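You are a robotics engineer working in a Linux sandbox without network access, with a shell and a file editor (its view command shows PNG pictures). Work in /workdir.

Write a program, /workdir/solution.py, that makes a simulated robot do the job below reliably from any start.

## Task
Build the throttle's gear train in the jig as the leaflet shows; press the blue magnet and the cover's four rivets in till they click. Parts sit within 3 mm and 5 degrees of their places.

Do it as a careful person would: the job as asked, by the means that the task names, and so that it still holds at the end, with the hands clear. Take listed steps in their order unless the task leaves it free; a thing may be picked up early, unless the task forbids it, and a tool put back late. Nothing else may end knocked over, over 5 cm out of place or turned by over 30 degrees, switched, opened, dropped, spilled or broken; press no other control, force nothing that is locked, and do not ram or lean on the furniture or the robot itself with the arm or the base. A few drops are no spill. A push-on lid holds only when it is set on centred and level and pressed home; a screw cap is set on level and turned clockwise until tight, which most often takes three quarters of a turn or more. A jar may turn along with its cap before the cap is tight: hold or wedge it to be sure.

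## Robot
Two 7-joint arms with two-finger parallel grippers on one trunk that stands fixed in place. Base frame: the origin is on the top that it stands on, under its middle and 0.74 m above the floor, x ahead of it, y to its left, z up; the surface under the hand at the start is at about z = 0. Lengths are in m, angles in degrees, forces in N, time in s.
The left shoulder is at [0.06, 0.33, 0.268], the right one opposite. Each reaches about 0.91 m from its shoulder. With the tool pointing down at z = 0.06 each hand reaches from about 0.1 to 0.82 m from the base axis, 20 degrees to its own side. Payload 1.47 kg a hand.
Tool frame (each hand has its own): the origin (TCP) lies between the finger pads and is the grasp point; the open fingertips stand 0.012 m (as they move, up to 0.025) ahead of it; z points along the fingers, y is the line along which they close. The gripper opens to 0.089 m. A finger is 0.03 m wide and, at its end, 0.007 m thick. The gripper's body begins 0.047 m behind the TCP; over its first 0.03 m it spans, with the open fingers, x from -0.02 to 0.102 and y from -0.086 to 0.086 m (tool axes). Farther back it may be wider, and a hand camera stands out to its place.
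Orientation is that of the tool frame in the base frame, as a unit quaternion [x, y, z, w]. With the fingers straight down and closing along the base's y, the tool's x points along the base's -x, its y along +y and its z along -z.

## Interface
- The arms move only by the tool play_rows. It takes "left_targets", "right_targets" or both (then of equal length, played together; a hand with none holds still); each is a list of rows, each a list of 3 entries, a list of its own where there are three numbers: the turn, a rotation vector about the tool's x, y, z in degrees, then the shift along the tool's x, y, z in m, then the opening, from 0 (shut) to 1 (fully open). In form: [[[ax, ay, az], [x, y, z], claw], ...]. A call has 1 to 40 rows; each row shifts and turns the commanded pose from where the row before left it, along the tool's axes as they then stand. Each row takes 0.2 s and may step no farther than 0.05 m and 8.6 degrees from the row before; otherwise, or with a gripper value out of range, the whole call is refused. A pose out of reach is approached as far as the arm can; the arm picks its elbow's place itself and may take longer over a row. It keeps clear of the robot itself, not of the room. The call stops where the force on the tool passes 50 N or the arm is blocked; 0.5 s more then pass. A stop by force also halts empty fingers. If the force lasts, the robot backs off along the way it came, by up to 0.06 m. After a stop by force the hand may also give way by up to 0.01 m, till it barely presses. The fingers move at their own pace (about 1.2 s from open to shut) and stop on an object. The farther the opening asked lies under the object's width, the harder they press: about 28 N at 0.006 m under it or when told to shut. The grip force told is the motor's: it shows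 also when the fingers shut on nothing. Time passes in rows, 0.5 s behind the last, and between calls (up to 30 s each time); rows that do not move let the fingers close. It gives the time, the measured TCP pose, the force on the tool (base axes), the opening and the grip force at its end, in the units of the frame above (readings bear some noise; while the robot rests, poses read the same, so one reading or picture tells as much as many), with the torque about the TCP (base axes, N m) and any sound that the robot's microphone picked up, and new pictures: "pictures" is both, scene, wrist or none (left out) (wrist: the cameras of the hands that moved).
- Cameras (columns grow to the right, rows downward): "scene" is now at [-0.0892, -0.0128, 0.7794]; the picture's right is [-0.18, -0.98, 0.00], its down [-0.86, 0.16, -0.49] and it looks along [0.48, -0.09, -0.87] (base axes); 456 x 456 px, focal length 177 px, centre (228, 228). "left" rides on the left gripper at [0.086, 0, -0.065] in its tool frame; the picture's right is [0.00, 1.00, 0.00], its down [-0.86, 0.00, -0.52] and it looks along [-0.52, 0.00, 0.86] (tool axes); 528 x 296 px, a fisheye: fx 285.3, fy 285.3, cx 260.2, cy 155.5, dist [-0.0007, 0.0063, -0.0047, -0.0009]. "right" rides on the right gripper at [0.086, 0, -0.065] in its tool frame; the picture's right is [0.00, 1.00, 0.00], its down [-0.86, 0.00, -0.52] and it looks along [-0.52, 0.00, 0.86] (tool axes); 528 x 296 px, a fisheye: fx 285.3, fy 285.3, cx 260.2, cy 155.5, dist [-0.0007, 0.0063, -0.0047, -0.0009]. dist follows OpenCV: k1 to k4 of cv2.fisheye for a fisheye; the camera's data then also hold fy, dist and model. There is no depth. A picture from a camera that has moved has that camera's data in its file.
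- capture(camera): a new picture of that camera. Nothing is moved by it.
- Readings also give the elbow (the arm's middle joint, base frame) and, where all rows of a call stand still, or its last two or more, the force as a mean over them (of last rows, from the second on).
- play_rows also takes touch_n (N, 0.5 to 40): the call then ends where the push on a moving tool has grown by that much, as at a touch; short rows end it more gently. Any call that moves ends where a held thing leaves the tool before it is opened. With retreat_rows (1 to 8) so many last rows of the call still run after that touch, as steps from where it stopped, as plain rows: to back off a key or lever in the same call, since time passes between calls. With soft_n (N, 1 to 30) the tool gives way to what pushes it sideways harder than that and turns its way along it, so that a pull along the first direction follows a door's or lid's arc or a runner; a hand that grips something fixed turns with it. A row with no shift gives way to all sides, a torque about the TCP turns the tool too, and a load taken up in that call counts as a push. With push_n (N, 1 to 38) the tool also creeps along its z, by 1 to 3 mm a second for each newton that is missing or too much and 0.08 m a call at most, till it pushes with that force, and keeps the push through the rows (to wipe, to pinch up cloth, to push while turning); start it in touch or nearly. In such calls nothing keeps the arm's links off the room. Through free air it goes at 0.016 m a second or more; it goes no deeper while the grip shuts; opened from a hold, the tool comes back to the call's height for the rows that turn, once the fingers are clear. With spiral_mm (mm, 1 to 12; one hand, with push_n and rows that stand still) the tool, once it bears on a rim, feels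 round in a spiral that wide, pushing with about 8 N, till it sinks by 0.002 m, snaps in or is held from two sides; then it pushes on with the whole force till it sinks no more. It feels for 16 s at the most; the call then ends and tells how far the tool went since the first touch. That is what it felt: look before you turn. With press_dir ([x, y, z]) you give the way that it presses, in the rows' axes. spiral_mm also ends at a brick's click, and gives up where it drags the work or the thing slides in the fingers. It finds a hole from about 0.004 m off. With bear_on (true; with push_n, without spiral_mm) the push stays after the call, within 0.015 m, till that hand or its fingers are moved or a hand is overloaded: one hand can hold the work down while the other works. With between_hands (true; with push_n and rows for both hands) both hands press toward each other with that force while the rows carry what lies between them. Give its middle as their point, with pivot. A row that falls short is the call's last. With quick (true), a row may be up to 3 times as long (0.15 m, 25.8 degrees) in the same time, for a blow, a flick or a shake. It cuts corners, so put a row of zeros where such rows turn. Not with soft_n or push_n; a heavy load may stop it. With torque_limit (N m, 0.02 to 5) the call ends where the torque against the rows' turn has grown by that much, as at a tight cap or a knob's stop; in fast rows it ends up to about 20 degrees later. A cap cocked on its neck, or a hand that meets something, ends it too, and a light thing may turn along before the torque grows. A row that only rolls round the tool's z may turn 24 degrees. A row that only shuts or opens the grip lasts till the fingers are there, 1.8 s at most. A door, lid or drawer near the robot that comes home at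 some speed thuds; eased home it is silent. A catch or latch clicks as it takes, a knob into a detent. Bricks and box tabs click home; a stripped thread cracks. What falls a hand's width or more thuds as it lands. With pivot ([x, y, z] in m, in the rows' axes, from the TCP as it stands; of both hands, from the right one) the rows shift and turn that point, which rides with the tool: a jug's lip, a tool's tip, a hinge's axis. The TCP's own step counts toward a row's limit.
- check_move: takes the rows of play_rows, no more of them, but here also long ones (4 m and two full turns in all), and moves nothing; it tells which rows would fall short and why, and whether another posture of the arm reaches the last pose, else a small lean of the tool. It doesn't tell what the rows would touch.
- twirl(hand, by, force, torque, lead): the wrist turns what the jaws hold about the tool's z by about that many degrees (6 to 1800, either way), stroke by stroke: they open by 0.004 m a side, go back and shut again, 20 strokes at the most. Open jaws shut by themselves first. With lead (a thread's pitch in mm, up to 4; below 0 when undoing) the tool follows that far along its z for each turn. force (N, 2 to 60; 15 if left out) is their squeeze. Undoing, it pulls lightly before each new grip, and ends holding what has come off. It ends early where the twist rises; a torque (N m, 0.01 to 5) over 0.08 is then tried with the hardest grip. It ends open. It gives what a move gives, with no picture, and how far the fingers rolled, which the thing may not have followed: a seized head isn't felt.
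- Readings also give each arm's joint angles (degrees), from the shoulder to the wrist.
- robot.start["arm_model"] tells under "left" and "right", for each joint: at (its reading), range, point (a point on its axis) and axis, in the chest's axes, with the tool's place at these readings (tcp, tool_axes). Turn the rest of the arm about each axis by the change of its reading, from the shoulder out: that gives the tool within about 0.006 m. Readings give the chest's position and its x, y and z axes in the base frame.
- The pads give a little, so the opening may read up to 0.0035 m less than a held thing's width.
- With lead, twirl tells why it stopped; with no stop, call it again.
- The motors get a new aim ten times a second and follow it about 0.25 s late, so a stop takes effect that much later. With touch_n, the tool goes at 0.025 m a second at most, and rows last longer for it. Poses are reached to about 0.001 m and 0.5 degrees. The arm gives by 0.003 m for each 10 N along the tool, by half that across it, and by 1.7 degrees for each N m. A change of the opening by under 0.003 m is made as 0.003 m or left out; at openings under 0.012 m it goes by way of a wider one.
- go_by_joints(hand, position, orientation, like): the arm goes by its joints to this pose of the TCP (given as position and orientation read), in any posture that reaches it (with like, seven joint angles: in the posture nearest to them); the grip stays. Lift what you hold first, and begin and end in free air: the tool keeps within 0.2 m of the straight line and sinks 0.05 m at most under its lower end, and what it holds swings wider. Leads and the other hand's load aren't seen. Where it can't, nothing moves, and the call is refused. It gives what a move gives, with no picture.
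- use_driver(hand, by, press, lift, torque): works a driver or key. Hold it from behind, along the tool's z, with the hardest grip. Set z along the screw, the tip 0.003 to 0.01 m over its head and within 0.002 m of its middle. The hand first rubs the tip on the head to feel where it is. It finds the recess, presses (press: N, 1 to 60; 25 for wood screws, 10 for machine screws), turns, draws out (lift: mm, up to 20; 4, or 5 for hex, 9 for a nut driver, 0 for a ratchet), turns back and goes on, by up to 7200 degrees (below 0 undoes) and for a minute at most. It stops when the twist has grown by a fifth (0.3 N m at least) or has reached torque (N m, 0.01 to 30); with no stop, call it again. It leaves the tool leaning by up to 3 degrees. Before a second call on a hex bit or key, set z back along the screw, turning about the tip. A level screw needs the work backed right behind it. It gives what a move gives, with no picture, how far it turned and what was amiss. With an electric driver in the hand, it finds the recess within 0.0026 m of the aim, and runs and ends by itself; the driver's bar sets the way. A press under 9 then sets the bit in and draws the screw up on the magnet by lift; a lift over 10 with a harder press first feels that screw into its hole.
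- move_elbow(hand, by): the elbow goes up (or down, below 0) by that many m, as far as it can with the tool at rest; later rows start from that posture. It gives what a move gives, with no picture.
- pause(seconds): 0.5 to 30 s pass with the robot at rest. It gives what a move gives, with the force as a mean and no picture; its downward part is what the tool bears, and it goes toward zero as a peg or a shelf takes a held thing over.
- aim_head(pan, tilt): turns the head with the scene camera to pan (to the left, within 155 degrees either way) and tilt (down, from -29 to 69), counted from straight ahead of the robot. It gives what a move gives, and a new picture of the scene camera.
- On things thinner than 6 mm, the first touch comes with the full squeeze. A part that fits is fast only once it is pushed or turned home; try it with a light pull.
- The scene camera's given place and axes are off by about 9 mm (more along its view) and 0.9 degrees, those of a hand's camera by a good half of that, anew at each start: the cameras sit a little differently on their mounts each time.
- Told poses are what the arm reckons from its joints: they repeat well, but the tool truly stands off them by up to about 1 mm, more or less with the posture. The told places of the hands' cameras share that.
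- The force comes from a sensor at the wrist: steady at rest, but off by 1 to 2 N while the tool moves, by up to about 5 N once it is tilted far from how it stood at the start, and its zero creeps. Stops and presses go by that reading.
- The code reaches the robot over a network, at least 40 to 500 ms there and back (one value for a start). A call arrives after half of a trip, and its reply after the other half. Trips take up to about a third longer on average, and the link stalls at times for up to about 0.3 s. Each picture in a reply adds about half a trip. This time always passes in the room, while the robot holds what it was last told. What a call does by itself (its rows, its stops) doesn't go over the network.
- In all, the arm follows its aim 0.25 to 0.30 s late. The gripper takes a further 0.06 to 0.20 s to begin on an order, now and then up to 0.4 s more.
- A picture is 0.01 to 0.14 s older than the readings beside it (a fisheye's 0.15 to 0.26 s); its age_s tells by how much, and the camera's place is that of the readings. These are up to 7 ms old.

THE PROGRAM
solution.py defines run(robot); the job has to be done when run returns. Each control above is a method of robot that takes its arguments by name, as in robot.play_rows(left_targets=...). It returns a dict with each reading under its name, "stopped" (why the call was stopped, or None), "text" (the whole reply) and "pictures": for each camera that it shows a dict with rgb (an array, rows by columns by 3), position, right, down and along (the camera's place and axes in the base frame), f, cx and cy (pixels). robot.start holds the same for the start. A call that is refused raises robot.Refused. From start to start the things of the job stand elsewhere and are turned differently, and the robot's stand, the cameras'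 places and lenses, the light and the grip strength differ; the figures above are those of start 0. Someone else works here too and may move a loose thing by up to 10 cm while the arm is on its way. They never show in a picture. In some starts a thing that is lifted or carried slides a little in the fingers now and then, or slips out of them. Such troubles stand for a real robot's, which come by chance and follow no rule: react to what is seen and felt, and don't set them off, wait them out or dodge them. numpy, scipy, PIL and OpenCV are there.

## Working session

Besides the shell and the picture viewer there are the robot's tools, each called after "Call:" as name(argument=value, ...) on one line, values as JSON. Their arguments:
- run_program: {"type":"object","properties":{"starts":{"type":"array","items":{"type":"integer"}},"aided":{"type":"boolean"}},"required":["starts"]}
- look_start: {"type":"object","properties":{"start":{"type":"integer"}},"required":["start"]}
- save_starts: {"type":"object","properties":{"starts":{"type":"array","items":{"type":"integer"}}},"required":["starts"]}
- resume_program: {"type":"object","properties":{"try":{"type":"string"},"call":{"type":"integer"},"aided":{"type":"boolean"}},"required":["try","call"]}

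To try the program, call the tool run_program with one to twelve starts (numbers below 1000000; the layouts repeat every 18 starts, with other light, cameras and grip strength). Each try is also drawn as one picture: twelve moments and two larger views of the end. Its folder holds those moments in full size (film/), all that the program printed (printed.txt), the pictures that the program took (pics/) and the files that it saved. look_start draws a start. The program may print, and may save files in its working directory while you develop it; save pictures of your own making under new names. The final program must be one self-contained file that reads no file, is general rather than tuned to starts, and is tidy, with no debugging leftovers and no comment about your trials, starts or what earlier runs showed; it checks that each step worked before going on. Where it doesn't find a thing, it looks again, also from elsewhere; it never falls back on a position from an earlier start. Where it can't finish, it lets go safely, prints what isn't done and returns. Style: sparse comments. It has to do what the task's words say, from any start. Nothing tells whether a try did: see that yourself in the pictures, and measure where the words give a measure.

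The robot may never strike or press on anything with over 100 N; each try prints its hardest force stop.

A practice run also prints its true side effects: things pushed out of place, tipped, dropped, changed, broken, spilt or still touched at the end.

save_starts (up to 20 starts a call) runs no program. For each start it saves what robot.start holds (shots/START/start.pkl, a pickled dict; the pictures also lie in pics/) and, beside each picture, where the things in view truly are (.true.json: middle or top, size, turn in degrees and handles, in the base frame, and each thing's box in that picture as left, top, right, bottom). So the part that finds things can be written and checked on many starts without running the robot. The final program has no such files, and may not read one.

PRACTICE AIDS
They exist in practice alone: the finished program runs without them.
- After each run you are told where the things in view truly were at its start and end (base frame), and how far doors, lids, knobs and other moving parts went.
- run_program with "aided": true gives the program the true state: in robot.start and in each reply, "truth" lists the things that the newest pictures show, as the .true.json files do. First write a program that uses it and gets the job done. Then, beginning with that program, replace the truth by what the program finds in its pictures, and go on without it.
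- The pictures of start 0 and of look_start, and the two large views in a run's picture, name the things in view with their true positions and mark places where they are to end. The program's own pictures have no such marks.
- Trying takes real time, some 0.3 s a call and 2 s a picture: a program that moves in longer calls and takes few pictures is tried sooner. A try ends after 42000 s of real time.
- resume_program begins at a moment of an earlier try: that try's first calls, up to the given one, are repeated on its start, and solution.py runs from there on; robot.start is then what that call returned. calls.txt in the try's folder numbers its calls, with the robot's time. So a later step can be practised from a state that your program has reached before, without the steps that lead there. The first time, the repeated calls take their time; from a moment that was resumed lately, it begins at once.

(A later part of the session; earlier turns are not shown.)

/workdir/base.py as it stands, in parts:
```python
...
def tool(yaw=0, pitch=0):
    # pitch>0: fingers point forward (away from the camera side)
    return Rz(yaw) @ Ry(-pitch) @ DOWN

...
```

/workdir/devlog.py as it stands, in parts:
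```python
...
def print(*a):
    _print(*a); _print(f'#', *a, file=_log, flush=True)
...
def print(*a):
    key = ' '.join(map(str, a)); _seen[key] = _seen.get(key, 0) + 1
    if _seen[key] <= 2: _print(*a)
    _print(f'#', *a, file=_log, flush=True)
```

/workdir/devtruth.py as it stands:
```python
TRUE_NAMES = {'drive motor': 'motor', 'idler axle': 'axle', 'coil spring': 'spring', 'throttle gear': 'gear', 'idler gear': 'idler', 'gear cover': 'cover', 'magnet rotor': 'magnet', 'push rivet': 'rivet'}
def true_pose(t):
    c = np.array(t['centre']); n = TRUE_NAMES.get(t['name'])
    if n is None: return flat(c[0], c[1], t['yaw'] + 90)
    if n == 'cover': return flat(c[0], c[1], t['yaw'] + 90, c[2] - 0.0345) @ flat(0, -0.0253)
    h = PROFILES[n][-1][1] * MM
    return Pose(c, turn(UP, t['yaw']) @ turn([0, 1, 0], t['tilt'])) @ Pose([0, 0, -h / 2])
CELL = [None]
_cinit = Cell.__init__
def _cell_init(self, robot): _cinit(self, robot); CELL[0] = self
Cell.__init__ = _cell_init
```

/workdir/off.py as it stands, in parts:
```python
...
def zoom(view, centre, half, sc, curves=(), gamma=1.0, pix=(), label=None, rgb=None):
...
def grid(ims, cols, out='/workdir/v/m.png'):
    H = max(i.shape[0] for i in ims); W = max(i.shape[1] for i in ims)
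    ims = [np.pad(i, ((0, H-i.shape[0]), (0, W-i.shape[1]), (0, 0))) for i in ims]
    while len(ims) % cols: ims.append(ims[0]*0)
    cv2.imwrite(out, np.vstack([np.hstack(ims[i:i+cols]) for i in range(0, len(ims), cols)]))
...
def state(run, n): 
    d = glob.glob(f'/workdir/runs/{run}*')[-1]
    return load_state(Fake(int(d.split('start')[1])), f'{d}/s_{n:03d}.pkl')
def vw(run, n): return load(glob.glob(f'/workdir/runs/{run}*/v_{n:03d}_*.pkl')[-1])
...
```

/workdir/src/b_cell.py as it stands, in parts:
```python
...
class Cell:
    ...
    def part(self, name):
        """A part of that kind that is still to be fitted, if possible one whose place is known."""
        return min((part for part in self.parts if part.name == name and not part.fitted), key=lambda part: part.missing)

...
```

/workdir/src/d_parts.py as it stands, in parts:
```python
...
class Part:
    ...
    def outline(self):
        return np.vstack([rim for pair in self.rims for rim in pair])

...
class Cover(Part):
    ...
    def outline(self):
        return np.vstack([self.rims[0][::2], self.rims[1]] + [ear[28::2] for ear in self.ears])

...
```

Call:
run_program(starts=[36,38,40,43,44,47], aided=true)

```text
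start 36: the program ran to its end; ended at 920 s after 480 calls; force stops 0; side effects: none; picture: runs/030_start36/film.png
truly, at the start (base frame, m): drive motor middle [0.489, -0.106, 0.032], turned -82.0 degrees; idler axle middle [0.4, 0.295, 0.029], turned -90.0 degrees; coil spring middle [0.324, 0.11, 0.006], turned -151.0 degrees; throttle gear middle [0.245, 0.247, 0.008], turned 172.0 degrees; idler gear middle [0.444, 0.235, 0.014], turned 157.0 degrees; gear cover middle [0.434, -0.424, 0.035], turned 62.0 degrees; magnet rotor middle [0.273, 0.084, 0.007], turned 11.0 degrees; push rivet middle [0.182, 0.087, 0.007], turned 28.0 degrees; push rivet middle [0.456, 0.09, 0.007], turned 145.0 degrees; push rivet middle [0.336, -0.191, 0.007], turned -77.0 degrees; push rivet middle [0.461, -0.224, 0.007], turned -100.0 degrees; gear train leaflet middle [0.657, -0.057, 0.133], turned -86.0 degrees
truly, at the end (base frame, m): gear cover middle [0.36, -0.027, 0.113], turned -90.0 degrees; push rivet middle [0.412, -0.053, 0.102], turned 17.0 degrees; push rivet middle [0.308, -0.053, 0.102], turned 139.0 degrees; push rivet middle [0.403, 0.009, 0.102], turned 45.0 degrees; push rivet middle [0.317, 0.009, 0.102], turned -176.0 degrees
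idler: the fingers met something
idler: the idler is no longer where it was

start 38: the program ran to its end; ended at 825 s after 469 calls; force stops 0; side effects: none; picture: runs/030_start38/film.png
truly, at the start (base frame, m): drive motor middle [0.247, 0.141, 0.032], turned -120.0 degrees; idler axle middle [0.35, 0.345, 0.029], turned -90.0 degrees; coil spring middle [0.204, 0.047, 0.006], turned -161.0 degrees; throttle gear middle [0.474, 0.281, 0.008], turned 88.0 degrees; idler gear middle [0.385, 0.131, 0.014], turned -134.0 degrees; gear cover middle [0.409, -0.305, 0.035], turned 158.0 degrees; magnet rotor middle [0.465, -0.193, 0.007], turned -79.0 degrees; push rivet middle [0.199, -0.353, 0.007], turned -118.0 degrees; push rivet middle [0.119, 0.023, 0.007], turned -87.0 degrees; push rivet middle [0.211, -0.077, 0.007], turned 115.0 degrees; push rivet middle [0.291, -0.248, 0.007], turned -120.0 degrees; gear train leaflet middle [0.617, -0.017, 0.133], turned -90.0 degrees
truly, at the end (base frame, m): gear cover middle [0.31, 0.023, 0.113], turned -90.0 degrees; push rivet middle [0.267, 0.059, 0.102], turned 172.0 degrees; push rivet middle [0.362, -0.003, 0.102], turned 60.0 degrees; push rivet middle [0.353, 0.059, 0.102], turned -15.0 degrees; push rivet middle [0.258, -0.003, 0.102], turned 151.0 degrees

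start 40: the program ran to its end; ended at 987 s after 505 calls; force stops 0; side effects: none; picture: runs/030_start40/film.png
truly, at the start (base frame, m): drive motor middle [0.474, 0.026, 0.032], turned 110.0 degrees; idler axle middle [0.4, 0.395, 0.029], turned -90.0 degrees; coil spring middle [0.203, 0.089, 0.006], turned 91.0 degrees; throttle gear middle [0.455, 0.236, 0.008], turned -42.0 degrees; idler gear middle [0.49, 0.232, 0.014], turned 4.0 degrees; gear cover middle [0.154, -0.121, 0.035], turned 157.0 degrees; magnet rotor middle [0.494, -0.106, 0.007], turned 55.0 degrees; push rivet middle [0.359, 0.229, 0.007], turned -78.0 degrees; push rivet middle [0.338, -0.06, 0.007], turned 20.0 degrees; push rivet middle [0.318, -0.025, 0.013], turned -95.0 degrees; push rivet middle [0.178, -0.269, 0.007], turned -31.0 degrees; gear train leaflet middle [0.663, 0.084, 0.133], turned -94.0 degrees
truly, at the end (base frame, m): gear cover middle [0.36, 0.072, 0.113], turned -90.0 degrees; push rivet middle [0.412, 0.047, 0.102], turned 41.0 degrees; push rivet middle [0.317, 0.109, 0.102], turned -116.0 degrees; push rivet middle [0.308, 0.047, 0.102], turned 150.0 degrees
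cover: the cover has moved
cover: the fingers met something

start 43: the program ran to its end; ended at 1182 s after 541 calls; force stops 1, the hardest at 50 N; side effects: none; picture: runs/030_start43/film.png
truly, at the start (base frame, m): drive motor middle [0.37, 0.242, 0.032], turned 112.0 degrees; idler axle middle [0.3, 0.295, 0.029], turned -90.0 degrees; coil spring middle [0.172, 0.094, 0.006], turned 149.0 degrees; throttle gear middle [0.078, 0.209, 0.008], turned -13.0 degrees; idler gear middle [0.188, 0.01, 0.014], turned -167.0 degrees; gear cover middle [0.383, -0.376, 0.035], turned -87.0 degrees; magnet rotor middle [0.114, -0.048, 0.007], turned 162.0 degrees; push rivet middle [0.187, -0.038, 0.007], turned 155.0 degrees; push rivet middle [0.348, -0.133, 0.007], turned 19.0 degrees; push rivet middle [0.343, -0.194, 0.007], turned -35.0 degrees; push rivet middle [0.422, -0.116, 0.007], turned 64.0 degrees; gear train leaflet middle [0.562, -0.029, 0.133], turned -90.0 degrees
truly, at the end (base frame, m): gear cover middle [0.26, -0.027, 0.113], turned -90.0 degrees; push rivet middle [0.217, 0.009, 0.102], turned 134.0 degrees; push rivet middle [0.303, 0.009, 0.102], turned -3.0 degrees; push rivet middle [0.312, -0.053, 0.102], turned -45.0 degrees; push rivet middle [0.208, -0.053, 0.102], turned 147.0 degrees
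idler: the fingers met something
rivet: the rivet is not between the fingers

start 44: the program crashed; ended at 938 s after 506 calls; force stops 0; side effects: none; picture: runs/030_start44/film.png
truly, at the start (base frame, m): drive motor middle [0.253, 0.206, 0.032], turned 175.0 degrees; idler axle middle [0.3, 0.395, 0.029], turned -90.0 degrees; coil spring middle [0.388, 0.26, 0.006], turned 99.0 degrees; throttle gear middle [0.169, 0.272, 0.008], turned 138.0 degrees; idler gear middle [0.141, 0.146, 0.014], turned -136.0 degrees; gear cover middle [0.278, -0.255, 0.035], turned 75.0 degrees; magnet rotor middle [0.417, 0.196, 0.007], turned 120.0 degrees; push rivet middle [0.25, -0.078, 0.007], turned -111.0 degrees; push rivet middle [0.404, -0.194, 0.007], turned 105.0 degrees; push rivet middle [0.25, -0.142, 0.007], turned -76.0 degrees; push rivet middle [0.38, -0.09, 0.007], turned -42.0 degrees; gear train leaflet middle [0.56, 0.03, 0.133], turned -85.0 degrees
truly, at the end (base frame, m): drive motor middle [0.26, 0.109, 0.074], turned -157.0 degrees; idler axle middle [0.26, 0.083, 0.095], turned -60.0 degrees; throttle gear middle [0.26, 0.047, 0.098], turned -121.0 degrees; idler gear middle [0.141, 0.146, 0.014], turned -136.0 degrees; gear cover middle [0.278, -0.255, 0.035], turned 75.0 degrees; magnet rotor middle [0.417, 0.196, 0.007], turned 120.0 degrees; push rivet middle [0.25, -0.078, 0.007], turned -111.0 degrees; push rivet middle [0.404, -0.194, 0.007], turned 105.0 degrees; push rivet middle [0.25, -0.142, 0.007], turned -76.0 degrees; push rivet middle [0.38, -0.09, 0.007], turned -42.0 degrees; gear train leaflet middle [0.56, 0.03, 0.133], turned -85.0 degrees
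gear: the gear is not in its place
gear: the gear is not in its place
Traceback (most recent call last):
  File "solution.py", line 2041, in run
    fit_part(cell, name)
    ~~~~~~~~^^^^^^^^^^^^
  File "solution.py", line 2031, in fit_part
    raise Trouble(f'the {name} is not in its place')
<run_path>.Trouble: the gear is not in its place

start 47: the program ran to its end; ended at 957 s after 491 calls; force stops 0; side effects: none; picture: runs/030_start47/film.png
truly, at the start (base frame, m): drive motor middle [0.433, 0.512, 0.032], turned -178.0 degrees; idler axle middle [0.3, 0.445, 0.029], turned -90.0 degrees; coil spring middle [0.398, 0.032, 0.006], turned -105.0 degrees; throttle gear middle [0.166, 0.317, 0.008], turned -149.0 degrees; idler gear middle [0.199, 0.259, 0.014], turned -102.0 degrees; gear cover middle [0.209, -0.294, 0.035], turned 154.0 degrees; magnet rotor middle [0.404, 0.178, 0.007], turned 170.0 degrees; push rivet middle [0.374, 0.105, 0.007], turned 143.0 degrees; push rivet middle [0.388, -0.095, 0.007], turned 76.0 degrees; push rivet middle [0.151, 0.168, 0.007], turned -166.0 degrees; push rivet middle [0.291, -0.096, 0.007], turned -17.0 degrees; gear train leaflet middle [0.559, 0.035, 0.133], turned -90.0 degrees
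truly, at the end (base frame, m): gear cover middle [0.26, 0.123, 0.113], turned -90.0 degrees; push rivet middle [0.312, 0.097, 0.102], turned -58.0 degrees; push rivet middle [0.208, 0.097, 0.102], turned -152.0 degrees; push rivet middle [0.303, 0.159, 0.102], turned -15.0 degrees; push rivet middle [0.217, 0.159, 0.102], turned -158.0 degrees
gear: the gear is no longer where it was
```

```bash
cd /workdir; python3 sm.py 030 | awk '/== 030_start44/{s=1;c=0} /== 030_start47/{s=0} {if(!s || c++<14) print}' | cut -c1-190
```

```text
== 030_start36
4 # OTHER POSTURE [  49.    2.    0.  125.   -0.   53. -135.] [  38.    2.   11.  124.   -0.   54. -134.]
6 # OTHER POSTURE [ 49.   2.   0. 125.  -0.  53. -45.] [ 39.   2.  10. 124.  -0.  54. -44.]
8 # OTHER POSTURE [ 49.   2.   0. 125.  -0.  53.  45.] [ 40.   2.  10. 124.  -0.  54.  46.]
10 # OTHER POSTURE [ 49.   2.   0. 125.  -0.  53. 135.] [ 40.   2.   9. 124.  -0.  53. 135.]
27 # OTHER POSTURE [ 45.  -5.   0. 132.   0.  52. 135.] [ 34.  -5.  11. 132.   1.  52. 134.]
58 # OTHER POSTURE [ 49.  -4.   0. 118.   0.  66. -11.] [ 40.  -4.   9. 118.   1.  66. -12.]
59 # OTHER POSTURE [ 49.   2.   0. 127.  -0.  51. -11.] [ 39.   2.   9. 127.  -0.  51. -11.]
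69 # OTHER POSTURE [ 49.   1.   0. 126.  -0.  53. -11.] [ 39.   0.  10. 126.  -0.  53. -11.]
88 # OTHER POSTURE [ 49.  -1.   0. 122.  -0.  59. -41.] [ 33.  -1.  16. 122.   0.  59. -41.]
172 # inspect magnet 0.0 err [ 19.  -59.3  -0.5] tilt 0/0 yaw -5/13.0
212 # inspect idler 0.71 err [-2.9  0.5 -0.5] tilt 0/42 yaw 9/157.0
217 # hover idler 0.73 0.62 [2.51 1.13 0.  ] err [-0.4  1.6 -0.5] tilt 0/42 yaw 9/157.0 True
219 # idler: the fingers met something
226 # hover idler 0.37 0.4 [-16.15   1.34  -0.  ] err [-18.4   2.6   0.6] tilt 42/42 yaw -3/157.0 False
226 # idler: the idler is no longer where it was
234 # hover idler 0.71 0.58 [-2.09 -0.3   0.  ] err [-4.1  1.2  0.6] tilt 42/42 yaw -2/157.0 True
238 # gripped v_238_see_gripped idler 0.51 0.13 [-44.2  -0.    9.4] TRUE [ 2.1 -0.1  0.2] tilt 41/42
277 # held v_277_insert cover 0.97 0.33 [0.  0.  3.6] 0.8 TRUE [ 0.5 -0.4  3.2] tilt 0/0
296 # relay rivet right (14, 6) 7.1 48 [0.26 0.15 0.01] 90
325 # held v_325_insert rivet 0.83 0.69 [-0.2  0.  -0.3] 0.26 TRUE [-2.4  0.3  1.3] tilt 1/0
352 # relay rivet right (14, 6) 6.6 48 [0.26 0.15 0.01] 90
420 # OTHER POSTURE [ 37.   2.  45. 119. -46. 101. -44.] [ 48.   1.  33. 120. -46. 101. -45.]
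   end 480
== 030_start38
21 # OTHER POSTURE [  53.   -3.    3.  130.    0.   53. -135.] [  43.   -3.   12.  130.    1.   52. -136.]
23 # OTHER POSTURE [ 53.  -3.   3. 130.   0.  53. -45.] [ 40.  -3.  16. 130.   1.  52. -45.]
25 # OTHER POSTURE [ 53.  -3.   3. 130.   0.  53.  45.] [ 37.  -3.  19. 130.   1.  52.  44.]
211 # gripped v_211_see_gripped idler 0.37 0.37 [-3.3  0.  -0. ] TRUE [ 0.5 -0.9 -0.5] tilt 1/0
304 # inspect rivet 0.0 err [-139.5   61.7   -0. ] tilt 90/90 yaw 127/22.0
310 # relay rivet right (28, 6) 14.2 48 [ 0.41 -0.13  0.01] 90
323 # aslant [-39.  22.   0.]
410 # relay rivet left (14, 3) 11.3 48 [0.2  0.18 0.01] 90
419 # aslant [45.  0.  0.]
   end 469
== 030_start40
139 # OTHER POSTURE [ 10.  -3.   0. 148.  14.  30. 118.] [ 18.  -3.  -8. 148.  13.  30. 118.]
144 # relay idler left (14, 0) 1.1 48 [0.21 0.03 0.  ] 0
150 # gripped v_150_see_gripped idler 0.03 0.27 [-16.9  -0.   -0. ] TRUE [-1.   0.5 -0.5] tilt 0/0
230 # gripped v_230_see_gripped idler 0.43 0.37 [-2.7  0.   0. ] TRUE [-1.7  0.4 -0.5] tilt 0/0
255 # hover cover 0.78 0.96 [-1.11 36.92  0.  ] err [ 10.3 -51.4  -0.5] tilt 0/0 yaw -111/157.0 True
255 # cover: the cover has moved
259 # inspect cover 0.71 err [  2.2 -22.6  -0.5] tilt 0/0 yaw -56/157.0
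259 # shoved cover 0.81 [-0.  9.  0.] err [  2.  -13.5  -0.5] tilt 0/0 yaw -56/157.0
265 # hover cover 0.79 0.95 [-0.21 -0.1  -0.  ] err [  1.8 -13.6  -0.5] tilt 0/0 yaw -57/157.0 True
267 # cover: the fingers met something
340 # OTHER POSTURE [ 49.  -2.  -0. 120.  12.  58. -78.] [ 38.  -1.  11. 120.  12.  59. -78.]
376 # OTHER POSTURE [ 56.   1.   0. 123.  -3.  59. -33.] [ 40.   1.  16. 123.  -3.  60. -32.]
380 # relay rivet right (6, 10) 15.8 48 [ 0.44 -0.1   0.01] 90
391 # gripped v_391_see_gripped rivet 0.14 0.0 [ 2.4  0.  -1.4] TRUE [-1.  -0.2  0.6] tilt 180/180
449 # relay rivet left (28, 7) 14.9 48 [ 0.44 -0.08  0.01] 90
472 # OTHER POSTURE [ -8.  -5.  -0. 115.   5.  71.  33.] [ -0.  -4.  -8. 115.   5.  71.  34.]
   end 505
== 030_start43
60 # held v_060_insert motor 0.49 0.89 [0.  0.  3.1] 0.75 TRUE [ 0.6 -0.5 -0.2] tilt 0/0
148 # hover gear 0.92 1.0 [-1.98  3.16  0.  ] err [-2.5  4.   0. ] tilt 0/0 yaw -2/-13.0 False
152 # gripped v_152_see_gripped gear 0.66 0.95 [-20.1  -0.   20.1] TRUE [ 0.7 -0.  -0.7] tilt 0/0
156 # held v_156_insert gear 0.61 0.92 [-3.2  0.  -3.2] 0.13 TRUE [ 0.4  0.3 -0.8] tilt 0/0
220 # idler: the fingers met something
238 # gripped v_238_see_gripped idler 0.54 0.26 [-4.4  0.  -0. ] TRUE [-2.4  0.5 -0.5] tilt 0/0
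329 # relay rivet right (14, 7) 9.1 48 [0.2  0.15 0.01] 90
335 # rivet: the rivet is not between the fingers
343 # relay rivet right (14, 6) 6.4 48 [0.2  0.15 0.01] 90
397 # roll rivet right [-14.   7.  -2.] [ 0.23 -0.11 -0.97]
     (x2)
419 # roll rivet right [-25.  12.  -4.] [-0.01 -0.55 -0.84]
432 # relay rivet right (6, 6) 13.2 48 [0.2  0.15 0.01] 90
487 # relay rivet left (14, 4) 6.3 48 [ 0.38 -0.16  0.01] 90
   end 541
== 030_start44
20 # OTHER POSTURE [  45.    1.    0.  115.   31.   75. -116.] [  36.    1.    9.  115.   31.   75. -116.]
28 # OTHER POSTURE [ 19.   2.  45. 125.  -2.  53. 135.] [ 28.   2.  36. 125.  -2.  53. 134.]
78 # racked 0.4 -0.33 err [-3.  -0.5 -0. ] tilt 0/0 yaw 0/-90.0
87 # gripped v_087_see_gripped axle 0.17 0.06 [ 0.6  0.  -0.2] TRUE [ 2.6  0.1 -0.7] tilt 0/0
111 # inspect spring 0.93 err [-3.1  0.2  0. ] tilt 0/0 yaw 6/99.0
114 # hover spring 0.9 1.0 [-0.05  0.52  0.  ] err [-3.1  0.7  0. ] tilt 0/0 yaw 6/99.0 True
118 # gripped v_118_see_gripped spring 0.9 0.8 [-0.4 -0.  -0. ] TRUE [ 2.4  1.  -0. ] tilt 0/0
122 # held v_122_insert spring 0.93 0.81 [0.  0.  3.3] 0.71 TRUE [ 1.8 -0.8 -0.2] tilt 0/0
128 # in TRUE [ 2.1 -0.9 -4.4] tilt 0/1
145 # hover gear 0.94 1.0 [-2.23 -0.37  0.  ] err [-3.8  1.2 -0. ] tilt 0/0 yaw 5/138.0 False
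149 # gripped v_149_see_gripped gear 0.7 0.95 [-14.8   0.   14.8] TRUE [ 1.7 -0.1 -1.7] tilt 0/0
158 # in TRUE [ 0.5  0.7 -4.2] tilt 0/2
168 # gear: the gear is not in its place
== 030_start47
140 # relay gear right (19, 4) 9.7 48 [ 0.33 -0.03  0.  ] 0
146 # hover gear 0.01 0.92 [5.59 9.92 0.  ] err [-57.2 -38.9   0. ] tilt 0/0 yaw -16/-151.0 True
146 # gear: the gear is no longer where it was
162 # gripped v_162_see_gripped gear 0.88 0.44 [ 6.3 -0.  -3.6] TRUE [ 1.2  0.  -0.7] tilt 0/0
227 # gripped v_227_see_gripped idler 0.38 0.82 [-26.1   0.   15. ] TRUE [-0.1  0.2 -0.5] tilt 0/0
231 # held v_231_insert idler 0.55 0.55 [-5.5  0.  -9.5] 0.41 TRUE [-0.4  0.1 -0.1] tilt 0/0
282 # relay rivet right (6, 6) 13.7 48 [ 0.32 -0.19  0.01] 90
294 # held v_294_lay rivet 0.97 0.07 [ -0.    0.  -11.5] 0.66 TRUE [-0.5 -0.1  0. ] tilt 90/90
377 # relay rivet right (14, 4) 6.2 48 [ 0.32 -0.25  0.01] 90
432 # relay rivet right (14, 4) 6.1 48 [ 0.32 -0.25  0.01] 90
   end 488
```

```bash
cd /workdir && grep -v "swing_to\|  taken" runs/030_start44/log.txt | cut -c1-200 | sed -n 1,105p
```

```text
# OTHER POSTURE [  45.    1.    0.  115.   31.   75. -116.] [  36.    1.    9.  115.   31.   75. -116.]
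# OTHER POSTURE [ 19.   2.  45. 125.  -2.  53. 135.] [ 28.   2.  36. 125.  -2.  53. 134.]
# STATE 45 motor
# inspect motor 0.79 err [-1.   0.5 -0. ] tilt 0/0 yaw -12/175.0
# plan right (29, 0) 2.7 [ 0.   0.  65.4] 41 [0. 0. 1.]
50 t113.2 c24 r119 r grip<take<fetch<fit_part 1  p [264.5, 213.6, 111.3] F [-0.1, 0.1, 0.0] w 41.2 g 0.1  
# hover motor 0.81 1.0 [-0.32  0.17  0.  ] err [-1.4  0.6 -0. ] tilt 0/0 yaw -12/175.0 True
53 t116.5 c24 r123 r line<settle<take<fetch 1  p [251.9, 206.8, 100.5] F [0.0, 0.0, 0.0] w 41.2 g 0.1  
54 t119.3 c24 r125 r line<take<fetch<fit_part 9 {'touch_n': 6} p [251.6, 207.0, 65.1] F [-0.1, 0.1, 0.1] w 41.2 g 0.0  
55 t121.6 c24 r127 r grip<take<fetch<fit_part 1  p [251.6, 206.8, 65.2] F [0.2, 0.0, 0.3] w 29.6 g 21.5  
# gripped v_056_see_gripped motor 0.59 0.88 [ 0.1 -0.  -0. ] TRUE [ 0.7  1.5 -0. ] tilt 0/0
57 t125.2 c24 r131 r line<lift<take<fetch 9 {'touch_n': 10} p [251.5, 206.3, 110.3] F [-0.1, 0.3, -1.5] w 29.6 g 21.5  
# jig 100 [-0.11 -0.19  0.21  0.03] 0.21
# held v_060_insert motor 0.69 0.88 [-0.  -0.  -1.2] 0.75 TRUE [ 0.3  0.3 -0.2] tilt 0/0
61 t130.8 c25 r138 r line<settle<insert<fit_part 1  p [259.0, 109.1, 154.1] F [0.0, 0.3, -1.3] w 29.6 g 21.7  
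62 t132.4 c25 r140 r line<insert<fit_part<run 3 {'touch_n': 4} p [259.2, 108.2, 146.3] F [0.2, 0.1, -1.3] w 29.6 g 21.2  
63 t133.5 c25 r141 r line<settle<insert<fit_part 1  p [259.5, 109.4, 146.5] F [0.1, 0.2, -1.3] w 29.6 g 21.4  
64 t139.8 c25 r147 r line<insert<fit_part<run 25 {'touch_n': 4} p [259.3, 109.7, 109.5] F [0.0, 0.5, -0.4] w 29.6 g 21.9  stopped in row 25 (right hand): TOUCH
# down motor [-0.   0.7  0.1]
# in TRUE [-0.4  1.  -0.7] tilt 0/0
66 t142.0 c25 r150 r grip<let_go<insert<fit_part 1  p [259.3, 109.8, 109.5] F [-0.1, 0.3, -0.1] w 33.9 g 0.1  
67 t144.0 c25 r151 r line<let_go<insert<fit_part 5  p [258.8, 109.4, 154.7] F [-0.1, -0.2, -0.1] w 33.9 g 0.0  
# seated motor 0.82 0.85 [([0.6, 61.7, 74.0], 0, -157.0)]
69 t146.6 c25 r154 r grip<press<fit_part<run 1  p [258.6, 109.7, 154.6] F [0.0, -0.1, 0.0] w 0.0 g 23.2  
71 t149.8 c25 r157 r line<press<fit_part<run 5 {'touch_n': 4} p [259.1, 109.3, 149.5] F [0.2, 0.0, 0.0] w 0.0 g 23.2  
72 t153.9 c25 r160 r line<press<fit_part<run 16 {'touch_n': 4} p [259.2, 109.8, 130.8] F [-0.3, -0.4, 0.7] w 0.0 g 22.8  stopped in row 16 (right hand): TOUCH
# press touch motor [-0.1  0.7  0.2]
# press end [-0.1  0.7  0.2] [-0.5 -0.4  0.7] 0
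73 t155.8 c25 r162 r line<press<fit_part<run 5  p [259.5, 108.4, 171.8] F [0.0, 0.5, 0.0] w 0.0 g 22.9  
# pressed [([0.6, 61.7, 74.0], 0, -157.0)]
# STATE 74 axle
# racked 0.4 -0.33 err [-3.  -0.5 -0. ] tilt 0/0 yaw 0/-90.0
# plan left (6, 1) 1.8 [ 6.   0.  51.6] 18 [0. 0. 1.]
79 t166.8 c27 r173 l grip<take<fetch<fit_part 1  p [302.4, 395.2, 100.4] F [0.2, 0.1, 0.1] w 17.7 g 0.1  
# racked 0.58 -0.35 err [-2.5 -0.7 -0. ] tilt 0/0 yaw 0/-90.0
82 t170.2 c27 r176 l line<settle<take<fetch 1  p [291.6, 391.8, 92.6] F [0.1, 0.2, -0.2] w 17.7 g 0.0  
83 t173.0 c27 r178 l line<take<fetch<fit_part 9 {'touch_n': 6} p [291.0, 391.9, 57.3] F [-0.3, -0.2, -0.4] w 17.7 g 0.1  
84 t174.2 c27 r179 l line<settle<take<fetch 1  p [292.3, 393.2, 57.6] F [-0.3, -0.3, -0.6] w 17.7 g 0.0  
85 t175.4 c27 r180 l line<settle<take<fetch 1  p [292.2, 393.1, 57.5] F [-0.4, -0.3, -0.8] w 17.7 g 0.1  
86 t177.2 c27 r181 l grip<take<fetch<fit_part 1  p [292.0, 393.0, 57.5] F [0.1, 0.6, -0.2] w 5.5 g 26.8  
# gripped v_087_see_gripped axle 0.17 0.06 [ 0.6  0.  -0.2] TRUE [ 2.6  0.1 -0.7] tilt 0/0
88 t180.6 c27 r186 l line<lift<take<fetch 9 {'touch_n': 10} p [291.5, 392.6, 102.6] F [0.2, 0.3, -0.9] w 5.5 g 26.8  
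# jig 96 [0.42 0.21 0.09 0.09] 0.28
# held v_091_insert axle 0.59 0.19 [-0.1  0.  -0.5] 0.59 TRUE [ 0.7  0.1 -0.7] tilt 0/0
92 t187.3 c27 r195 l line<settle<insert<fit_part 1  p [255.6, 79.4, 149.4] F [-0.2, -0.1, -0.6] w 5.5 g 27.1  
93 t188.5 c27 r196 l line<settle<insert<fit_part 1  p [255.4, 79.5, 149.2] F [-0.2, 0.1, -0.7] w 5.5 g 27.2  
94 t189.7 c27 r198 l line<settle<insert<fit_part 1  p [254.4, 80.7, 148.1] F [-0.3, 0.0, -0.7] w 5.5 g 26.7  
95 t192.9 c27 r201 l line<insert<fit_part<run 21 {'touch_n': 4} p [254.9, 79.5, 135.9] F [-0.7, -0.6, 0.0] w 5.5 g 26.4  stopped in row 11 (left hand): TOUCH
# down axle [-0.1 -0.6 12.3]
96 t196.7 c27 r206 l insert<fit_part<run<<module> 3 {'push_n': 8, 'spiral_mm': 5, 'press_dir': [0.26, -0.0, 0.97]} p [254.1, 78.6, 122.8] F [-0.2, 0.4, 0.2] w 5.5 g 27.1  the left tool went since the 
# spiral axle [-0.2 -1.2 -0.7]
# in TRUE [ 1.3  0.9 -1. ] tilt 1/1
98 t198.7 c27 r209 l grip<let_go<insert<fit_part 1  p [254.3, 78.4, 122.8] F [-0.2, 0.3, -0.3] w 12.8 g 0.1  
99 t200.7 c27 r211 l line<let_go<insert<fit_part 5  p [254.4, 78.7, 168.1] F [-0.2, -0.2, -0.4] w 12.8 g 0.1  
# seated axle 0.31 0.14 [([0.6, 35.7, 95.0], 0, -60.0)]
101 t203.1 c28 r214 l grip<press<fit_part<run 1  p [254.4, 78.6, 167.8] F [-0.1, -0.1, -0.4] w 0.0 g 22.4  
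103 t206.6 c28 r217 l line<press<fit_part<run 5 {'touch_n': 4} p [259.1, 83.5, 161.5] F [0.1, 0.0, -0.2] w 0.0 g 23.0  
104 t211.0 c28 r221 l line<press<fit_part<run 16 {'touch_n': 4} p [259.1, 83.0, 140.5] F [0.5, 0.2, 0.0] w 0.0 g 21.8  stopped in row 16 (left hand): TOUCH
# press touch axle [ 0.2 -0.8 -2. ]
# press end [ 0.2 -0.8 -2. ] [0.4 0.2 0.2] 0
105 t213.1 c28 r223 l line<press<fit_part<run 5  p [258.6, 84.3, 183.3] F [0.5, 0.4, 0.0] w 0.0 g 22.5  
# pressed [([0.6, 35.7, 95.0], 0, -60.0)]
# STATE 106 spring
# inspect spring 0.93 err [-3.1  0.2  0. ] tilt 0/0 yaw 6/99.0
# plan left (31, 0) 2.8 [ 0.   0.  27.3] 43 [0. 0. 1.]
112 t227.3 c31 r241 l grip<take<fetch<fit_part 1  p [399.5, 253.3, 85.6] F [0.4, 0.0, -0.4] w 42.9 g 0.0  
# hover spring 0.9 1.0 [-0.05  0.52  0.  ] err [-3.1  0.7  0. ] tilt 0/0 yaw 6/99.0 True
115 t230.7 c31 r244 l line<settle<take<fetch 1  p [384.9, 260.4, 62.1] F [0.4, 0.2, -0.3] w 42.9 g 0.0  
116 t233.4 c31 r246 l line<take<fetch<fit_part 9 {'touch_n': 6} p [384.8, 260.4, 27.2] F [0.0, 0.2, -0.2] w 42.9 g 0.1  
117 t235.0 c31 r248 l grip<take<fetch<fit_part 1  p [384.9, 260.3, 27.4] F [0.0, -0.1, -0.1] w 31.3 g 21.4  
# gripped v_118_see_gripped spring 0.9 0.8 [-0.4 -0.  -0. ] TRUE [ 2.4  1.  -0. ] tilt 0/0
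119 t238.6 c32 r253 l line<lift<take<fetch 9 {'touch_n': 10} p [385.1, 260.5, 72.2] F [0.3, 0.4, -0.6] w 31.3 g 21.4  
# jig 48 [-0.    0.14  0.3   0.11] 0.33
# held v_122_insert spring 0.93 0.81 [0.  0.  3.3] 0.71 TRUE [ 1.8 -0.8 -0.2] tilt 0/0
123 t245.5 c32 r263 l line<settle<insert<fit_part 1  p [259.2, 47.3, 157.3] F [-0.3, 0.4, -0.7] w 31.3 g 20.9  
124 t246.6 c32 r265 l line<settle<insert<fit_part 1  p [258.2, 47.3, 157.2] F [0.0, 0.3, -0.7] w 31.3 g 20.9  
125 t248.0 c32 r267 l line<insert<fit_part<run 2 {'touch_n': 4} p [258.2, 47.2, 148.9] F [0.3, 0.0, -0.3] w 31.3 g 21.1  
126 t253.9 c32 r275 l line<insert<fit_part<run 31 {'touch_n': 4} p [259.0, 47.0, 116.2] F [0.5, 0.3, -0.3] w 31.3 g 21.6  stopped in row 24 (left hand): TOUCH
# down spring [ 0.4 -0.7  7.2]
127 t257.8 c32 r281 l insert<fit_part<run<<module> 3 {'push_n': 8, 'spiral_mm': 5, 'press_dir': [-0.0, -0.0, 1.0]} p [261.0, 48.8, 104.3] F [0.0, 0.4, 1.2] w 30.7 g 21.4  the left tool went since the 
# spiral spring [ 2.8  1.1 -4.7]
# in TRUE [ 2.1 -0.9 -4.4] tilt 0/1
129 t259.9 c32 r284 l grip<let_go<insert<fit_part 1  p [261.1, 48.7, 104.2] F [0.2, 0.0, 0.1] w 35.1 g 0.0  
130 t261.8 c32 r285 l line<let_go<insert<fit_part 5  p [261.0, 48.8, 150.0] F [0.4, -0.3, -0.5] w 35.1 g 0.1  
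# seated spring 0.87 0.84 [([0.6, -0.3, 84.0], 0, -44.0)]
132 t264.2 c32 r288 l grip<press<fit_part<run 1  p [261.0, 48.9, 149.6] F [0.5, -0.2, -0.3] w 25.2 g 0.2  
134 t267.7 c33 r290 l line<press<fit_part<run 5 {'touch_n': 4} p [259.0, 47.5, 134.2] F [0.1, 0.0, 0.0] w 25.2 g 0.1  
135 t272.0 c33 r293 l line<press<fit_part<run 16 {'touch_n': 4} p [259.2, 47.0, 113.1] F [0.5, 0.6, 0.1] w 25.2 g 0.0  stopped in row 16 (left hand): TOUCH
# press touch spring [ 0.6 -0.7 -2.2]
# press end [ 0.6 -0.7 -2.2] [0.4 0.6 0.1] 0
136 t273.9 c33 r295 l line<press<fit_part<run 5  p [258.2, 48.2, 156.2] F [0.3, 0.1, -0.2] w 25.2 g 0.0  
# pressed [([1.6, -0.3, 84.0], 0, -44.0)]
# STATE 137 gear
# inspect gear 0.96 err [-1.6  1.6 -0. ] tilt 0/0 yaw 6/138.0
# plan left (19, 3) 4.8 [-7.2  0.  37.2] 31 [0. 0. 1.]
143 t286.4 c34 r308 l grip<take<fetch<fit_part 1  p [194.7, 257.5, 82.4] F [0.6, 0.3, -0.8] w 31.3 g 0.1  
# hover gear 0.94 1.0 [-2.23 -0.37  0.  ] err [-3.8  1.2 -0. ] tilt 0/0 yaw 5/138.0 False
146 t289.9 c35 r311 l line<settle<take<fetch 1  p [173.6, 269.0, 72.3] F [0.6, 0.6, -1.0] w 31.3 g 0.0  
147 t292.7 c35 r313 l line<take<fetch<fit_part 9 {'touch_n': 6} p [173.3, 269.1, 38.2] F [-0.1, 0.4, -0.8] w 31.3 g 0.1  
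148 t294.3 c35 r315 l grip<take<fetch<fit_part 1  p [173.3, 269.1, 38.2] F [0.1, 0.2, -0.8] w 20.0 g 21.4  
# gripped v_149_see_gripped gear 0.7 0.95 [-14.8   0.   14.8] TRUE [ 1.7 -0.1 -1.7] tilt 0/0
150 t297.8 c35 r319 l line<lift<take<fetch 9 {'touch_n': 10} p [173.5, 269.4, 82.3] F [0.3, 0.7, -1.6] w 20.0 g 21.2  
# jig 64 [ 1.43 -0.24  0.01 -0.33] 0.37
# held v_153_insert gear 0.81 0.97 [-1.1  0.  -1.1] 0.13 TRUE [-0.4  0.6 -1. ] tilt 0/0
154 t303.6 c35 r327 l line<settle<insert<fit_part 1  p [267.0, 47.0, 164.0] F [0.0, 0.5, -1.5] w 20.0 g 21.7  
```

```bash
cd /workdir && grep -h "press touch" runs/030_start44/log.txt | head -5; for s in 36 38 40 43 47; do echo $s $(grep -B1 "press touch" runs/030_start$s/log.txt | grep -v "^--" | awk 'NR%2{h=$5;next}{gsub(/[\[\]]/," ");printf "%s:%s:%s ",substr($4,1,3),h,$NF}'); done; cat > t28.py <<'E'
from off import *
ims=[]
cell=state('030_start44',106); part=cell.part('spring')
for n in (114,118,122,128):
    v=vw('030_start44',n)
    t=[t for t in v.truth if t['name']=='coil spring'][0]; P=true_pose(t)
    ims.append(zoom(v,P@part.middle,60,3.2,[P@part.outline()],label=v.name))
    print(n,np.round(v.tool.R[:,0],2),v.mount*1e3)
grid(ims,4)
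E
python3 t28.py
```

```text
# press touch motor [-0.1  0.7  0.2]
# press touch axle [ 0.2 -0.8 -2. ]
# press touch spring [ 0.6 -0.7 -2.2]
# press touch gear [ 0.2 -0.8 -3.2]
# press touch gear [ 0.2 -0.3 -3.7]
36 mot:r:-0.3 axl:l:-0.2 spr:l:0.1 gea:r:-1.2 mag:r:0.3 idl:l:-0.6 cov:r:-0.8 riv:r:1.5 riv:r:1.5 riv:r:1.5 riv:l:1.3
38 mot:l:-0.1 axl:l:-0.2 spr:l:-0.3 gea:l:-1.6 mag:l:1.5 idl:l:-0.7 cov:r:-0.6 riv:l:1.2 riv:l:1.1 riv:l:1. riv:r:1.2
40 mot:l:0.6 axl:l:0.2 spr:l:0.3 gea:l:-1.2 mag:l:1. idl:l:0.5 cov:r:0.2 riv:l:1.8 riv:l:1.8 riv:l:1.9 riv:r:1.5
43 mot:l:-0.2 axl:r:-0.5 spr:r:0.1 gea:l:-1.3 mag:r:0.2 idl:l:-0.5 cov:r:-0.2 riv:r:1.3 riv:r:1.3 riv:r:1.4 riv:l:1.5
47 mot:l:-0.3 axl:l:-0.4 spr:l:-0.3 gea:l:-2. mag:l:0.3 idl:l:-0.8 cov:r:0.1 riv:l:1.3 riv:r:1.6 riv:l:1.4 riv:l:1.5
114 [ 0.99 -0.15  0.  ] [ -6.36   5.8    5.85   5.84   7.08 -10.8 ]
118 [ 0.99 -0.16  0.  ] [ -6.36   5.8    5.85   5.84   7.08 -10.8 ]
122 [-0.86 -0.5   0.  ] [ -6.36   5.8    5.85   5.84   7.08 -10.8 ]
128 [-0.86 -0.51 -0.01] [ -6.36   5.8    5.85   5.84   7.08 -10.8 ]
```

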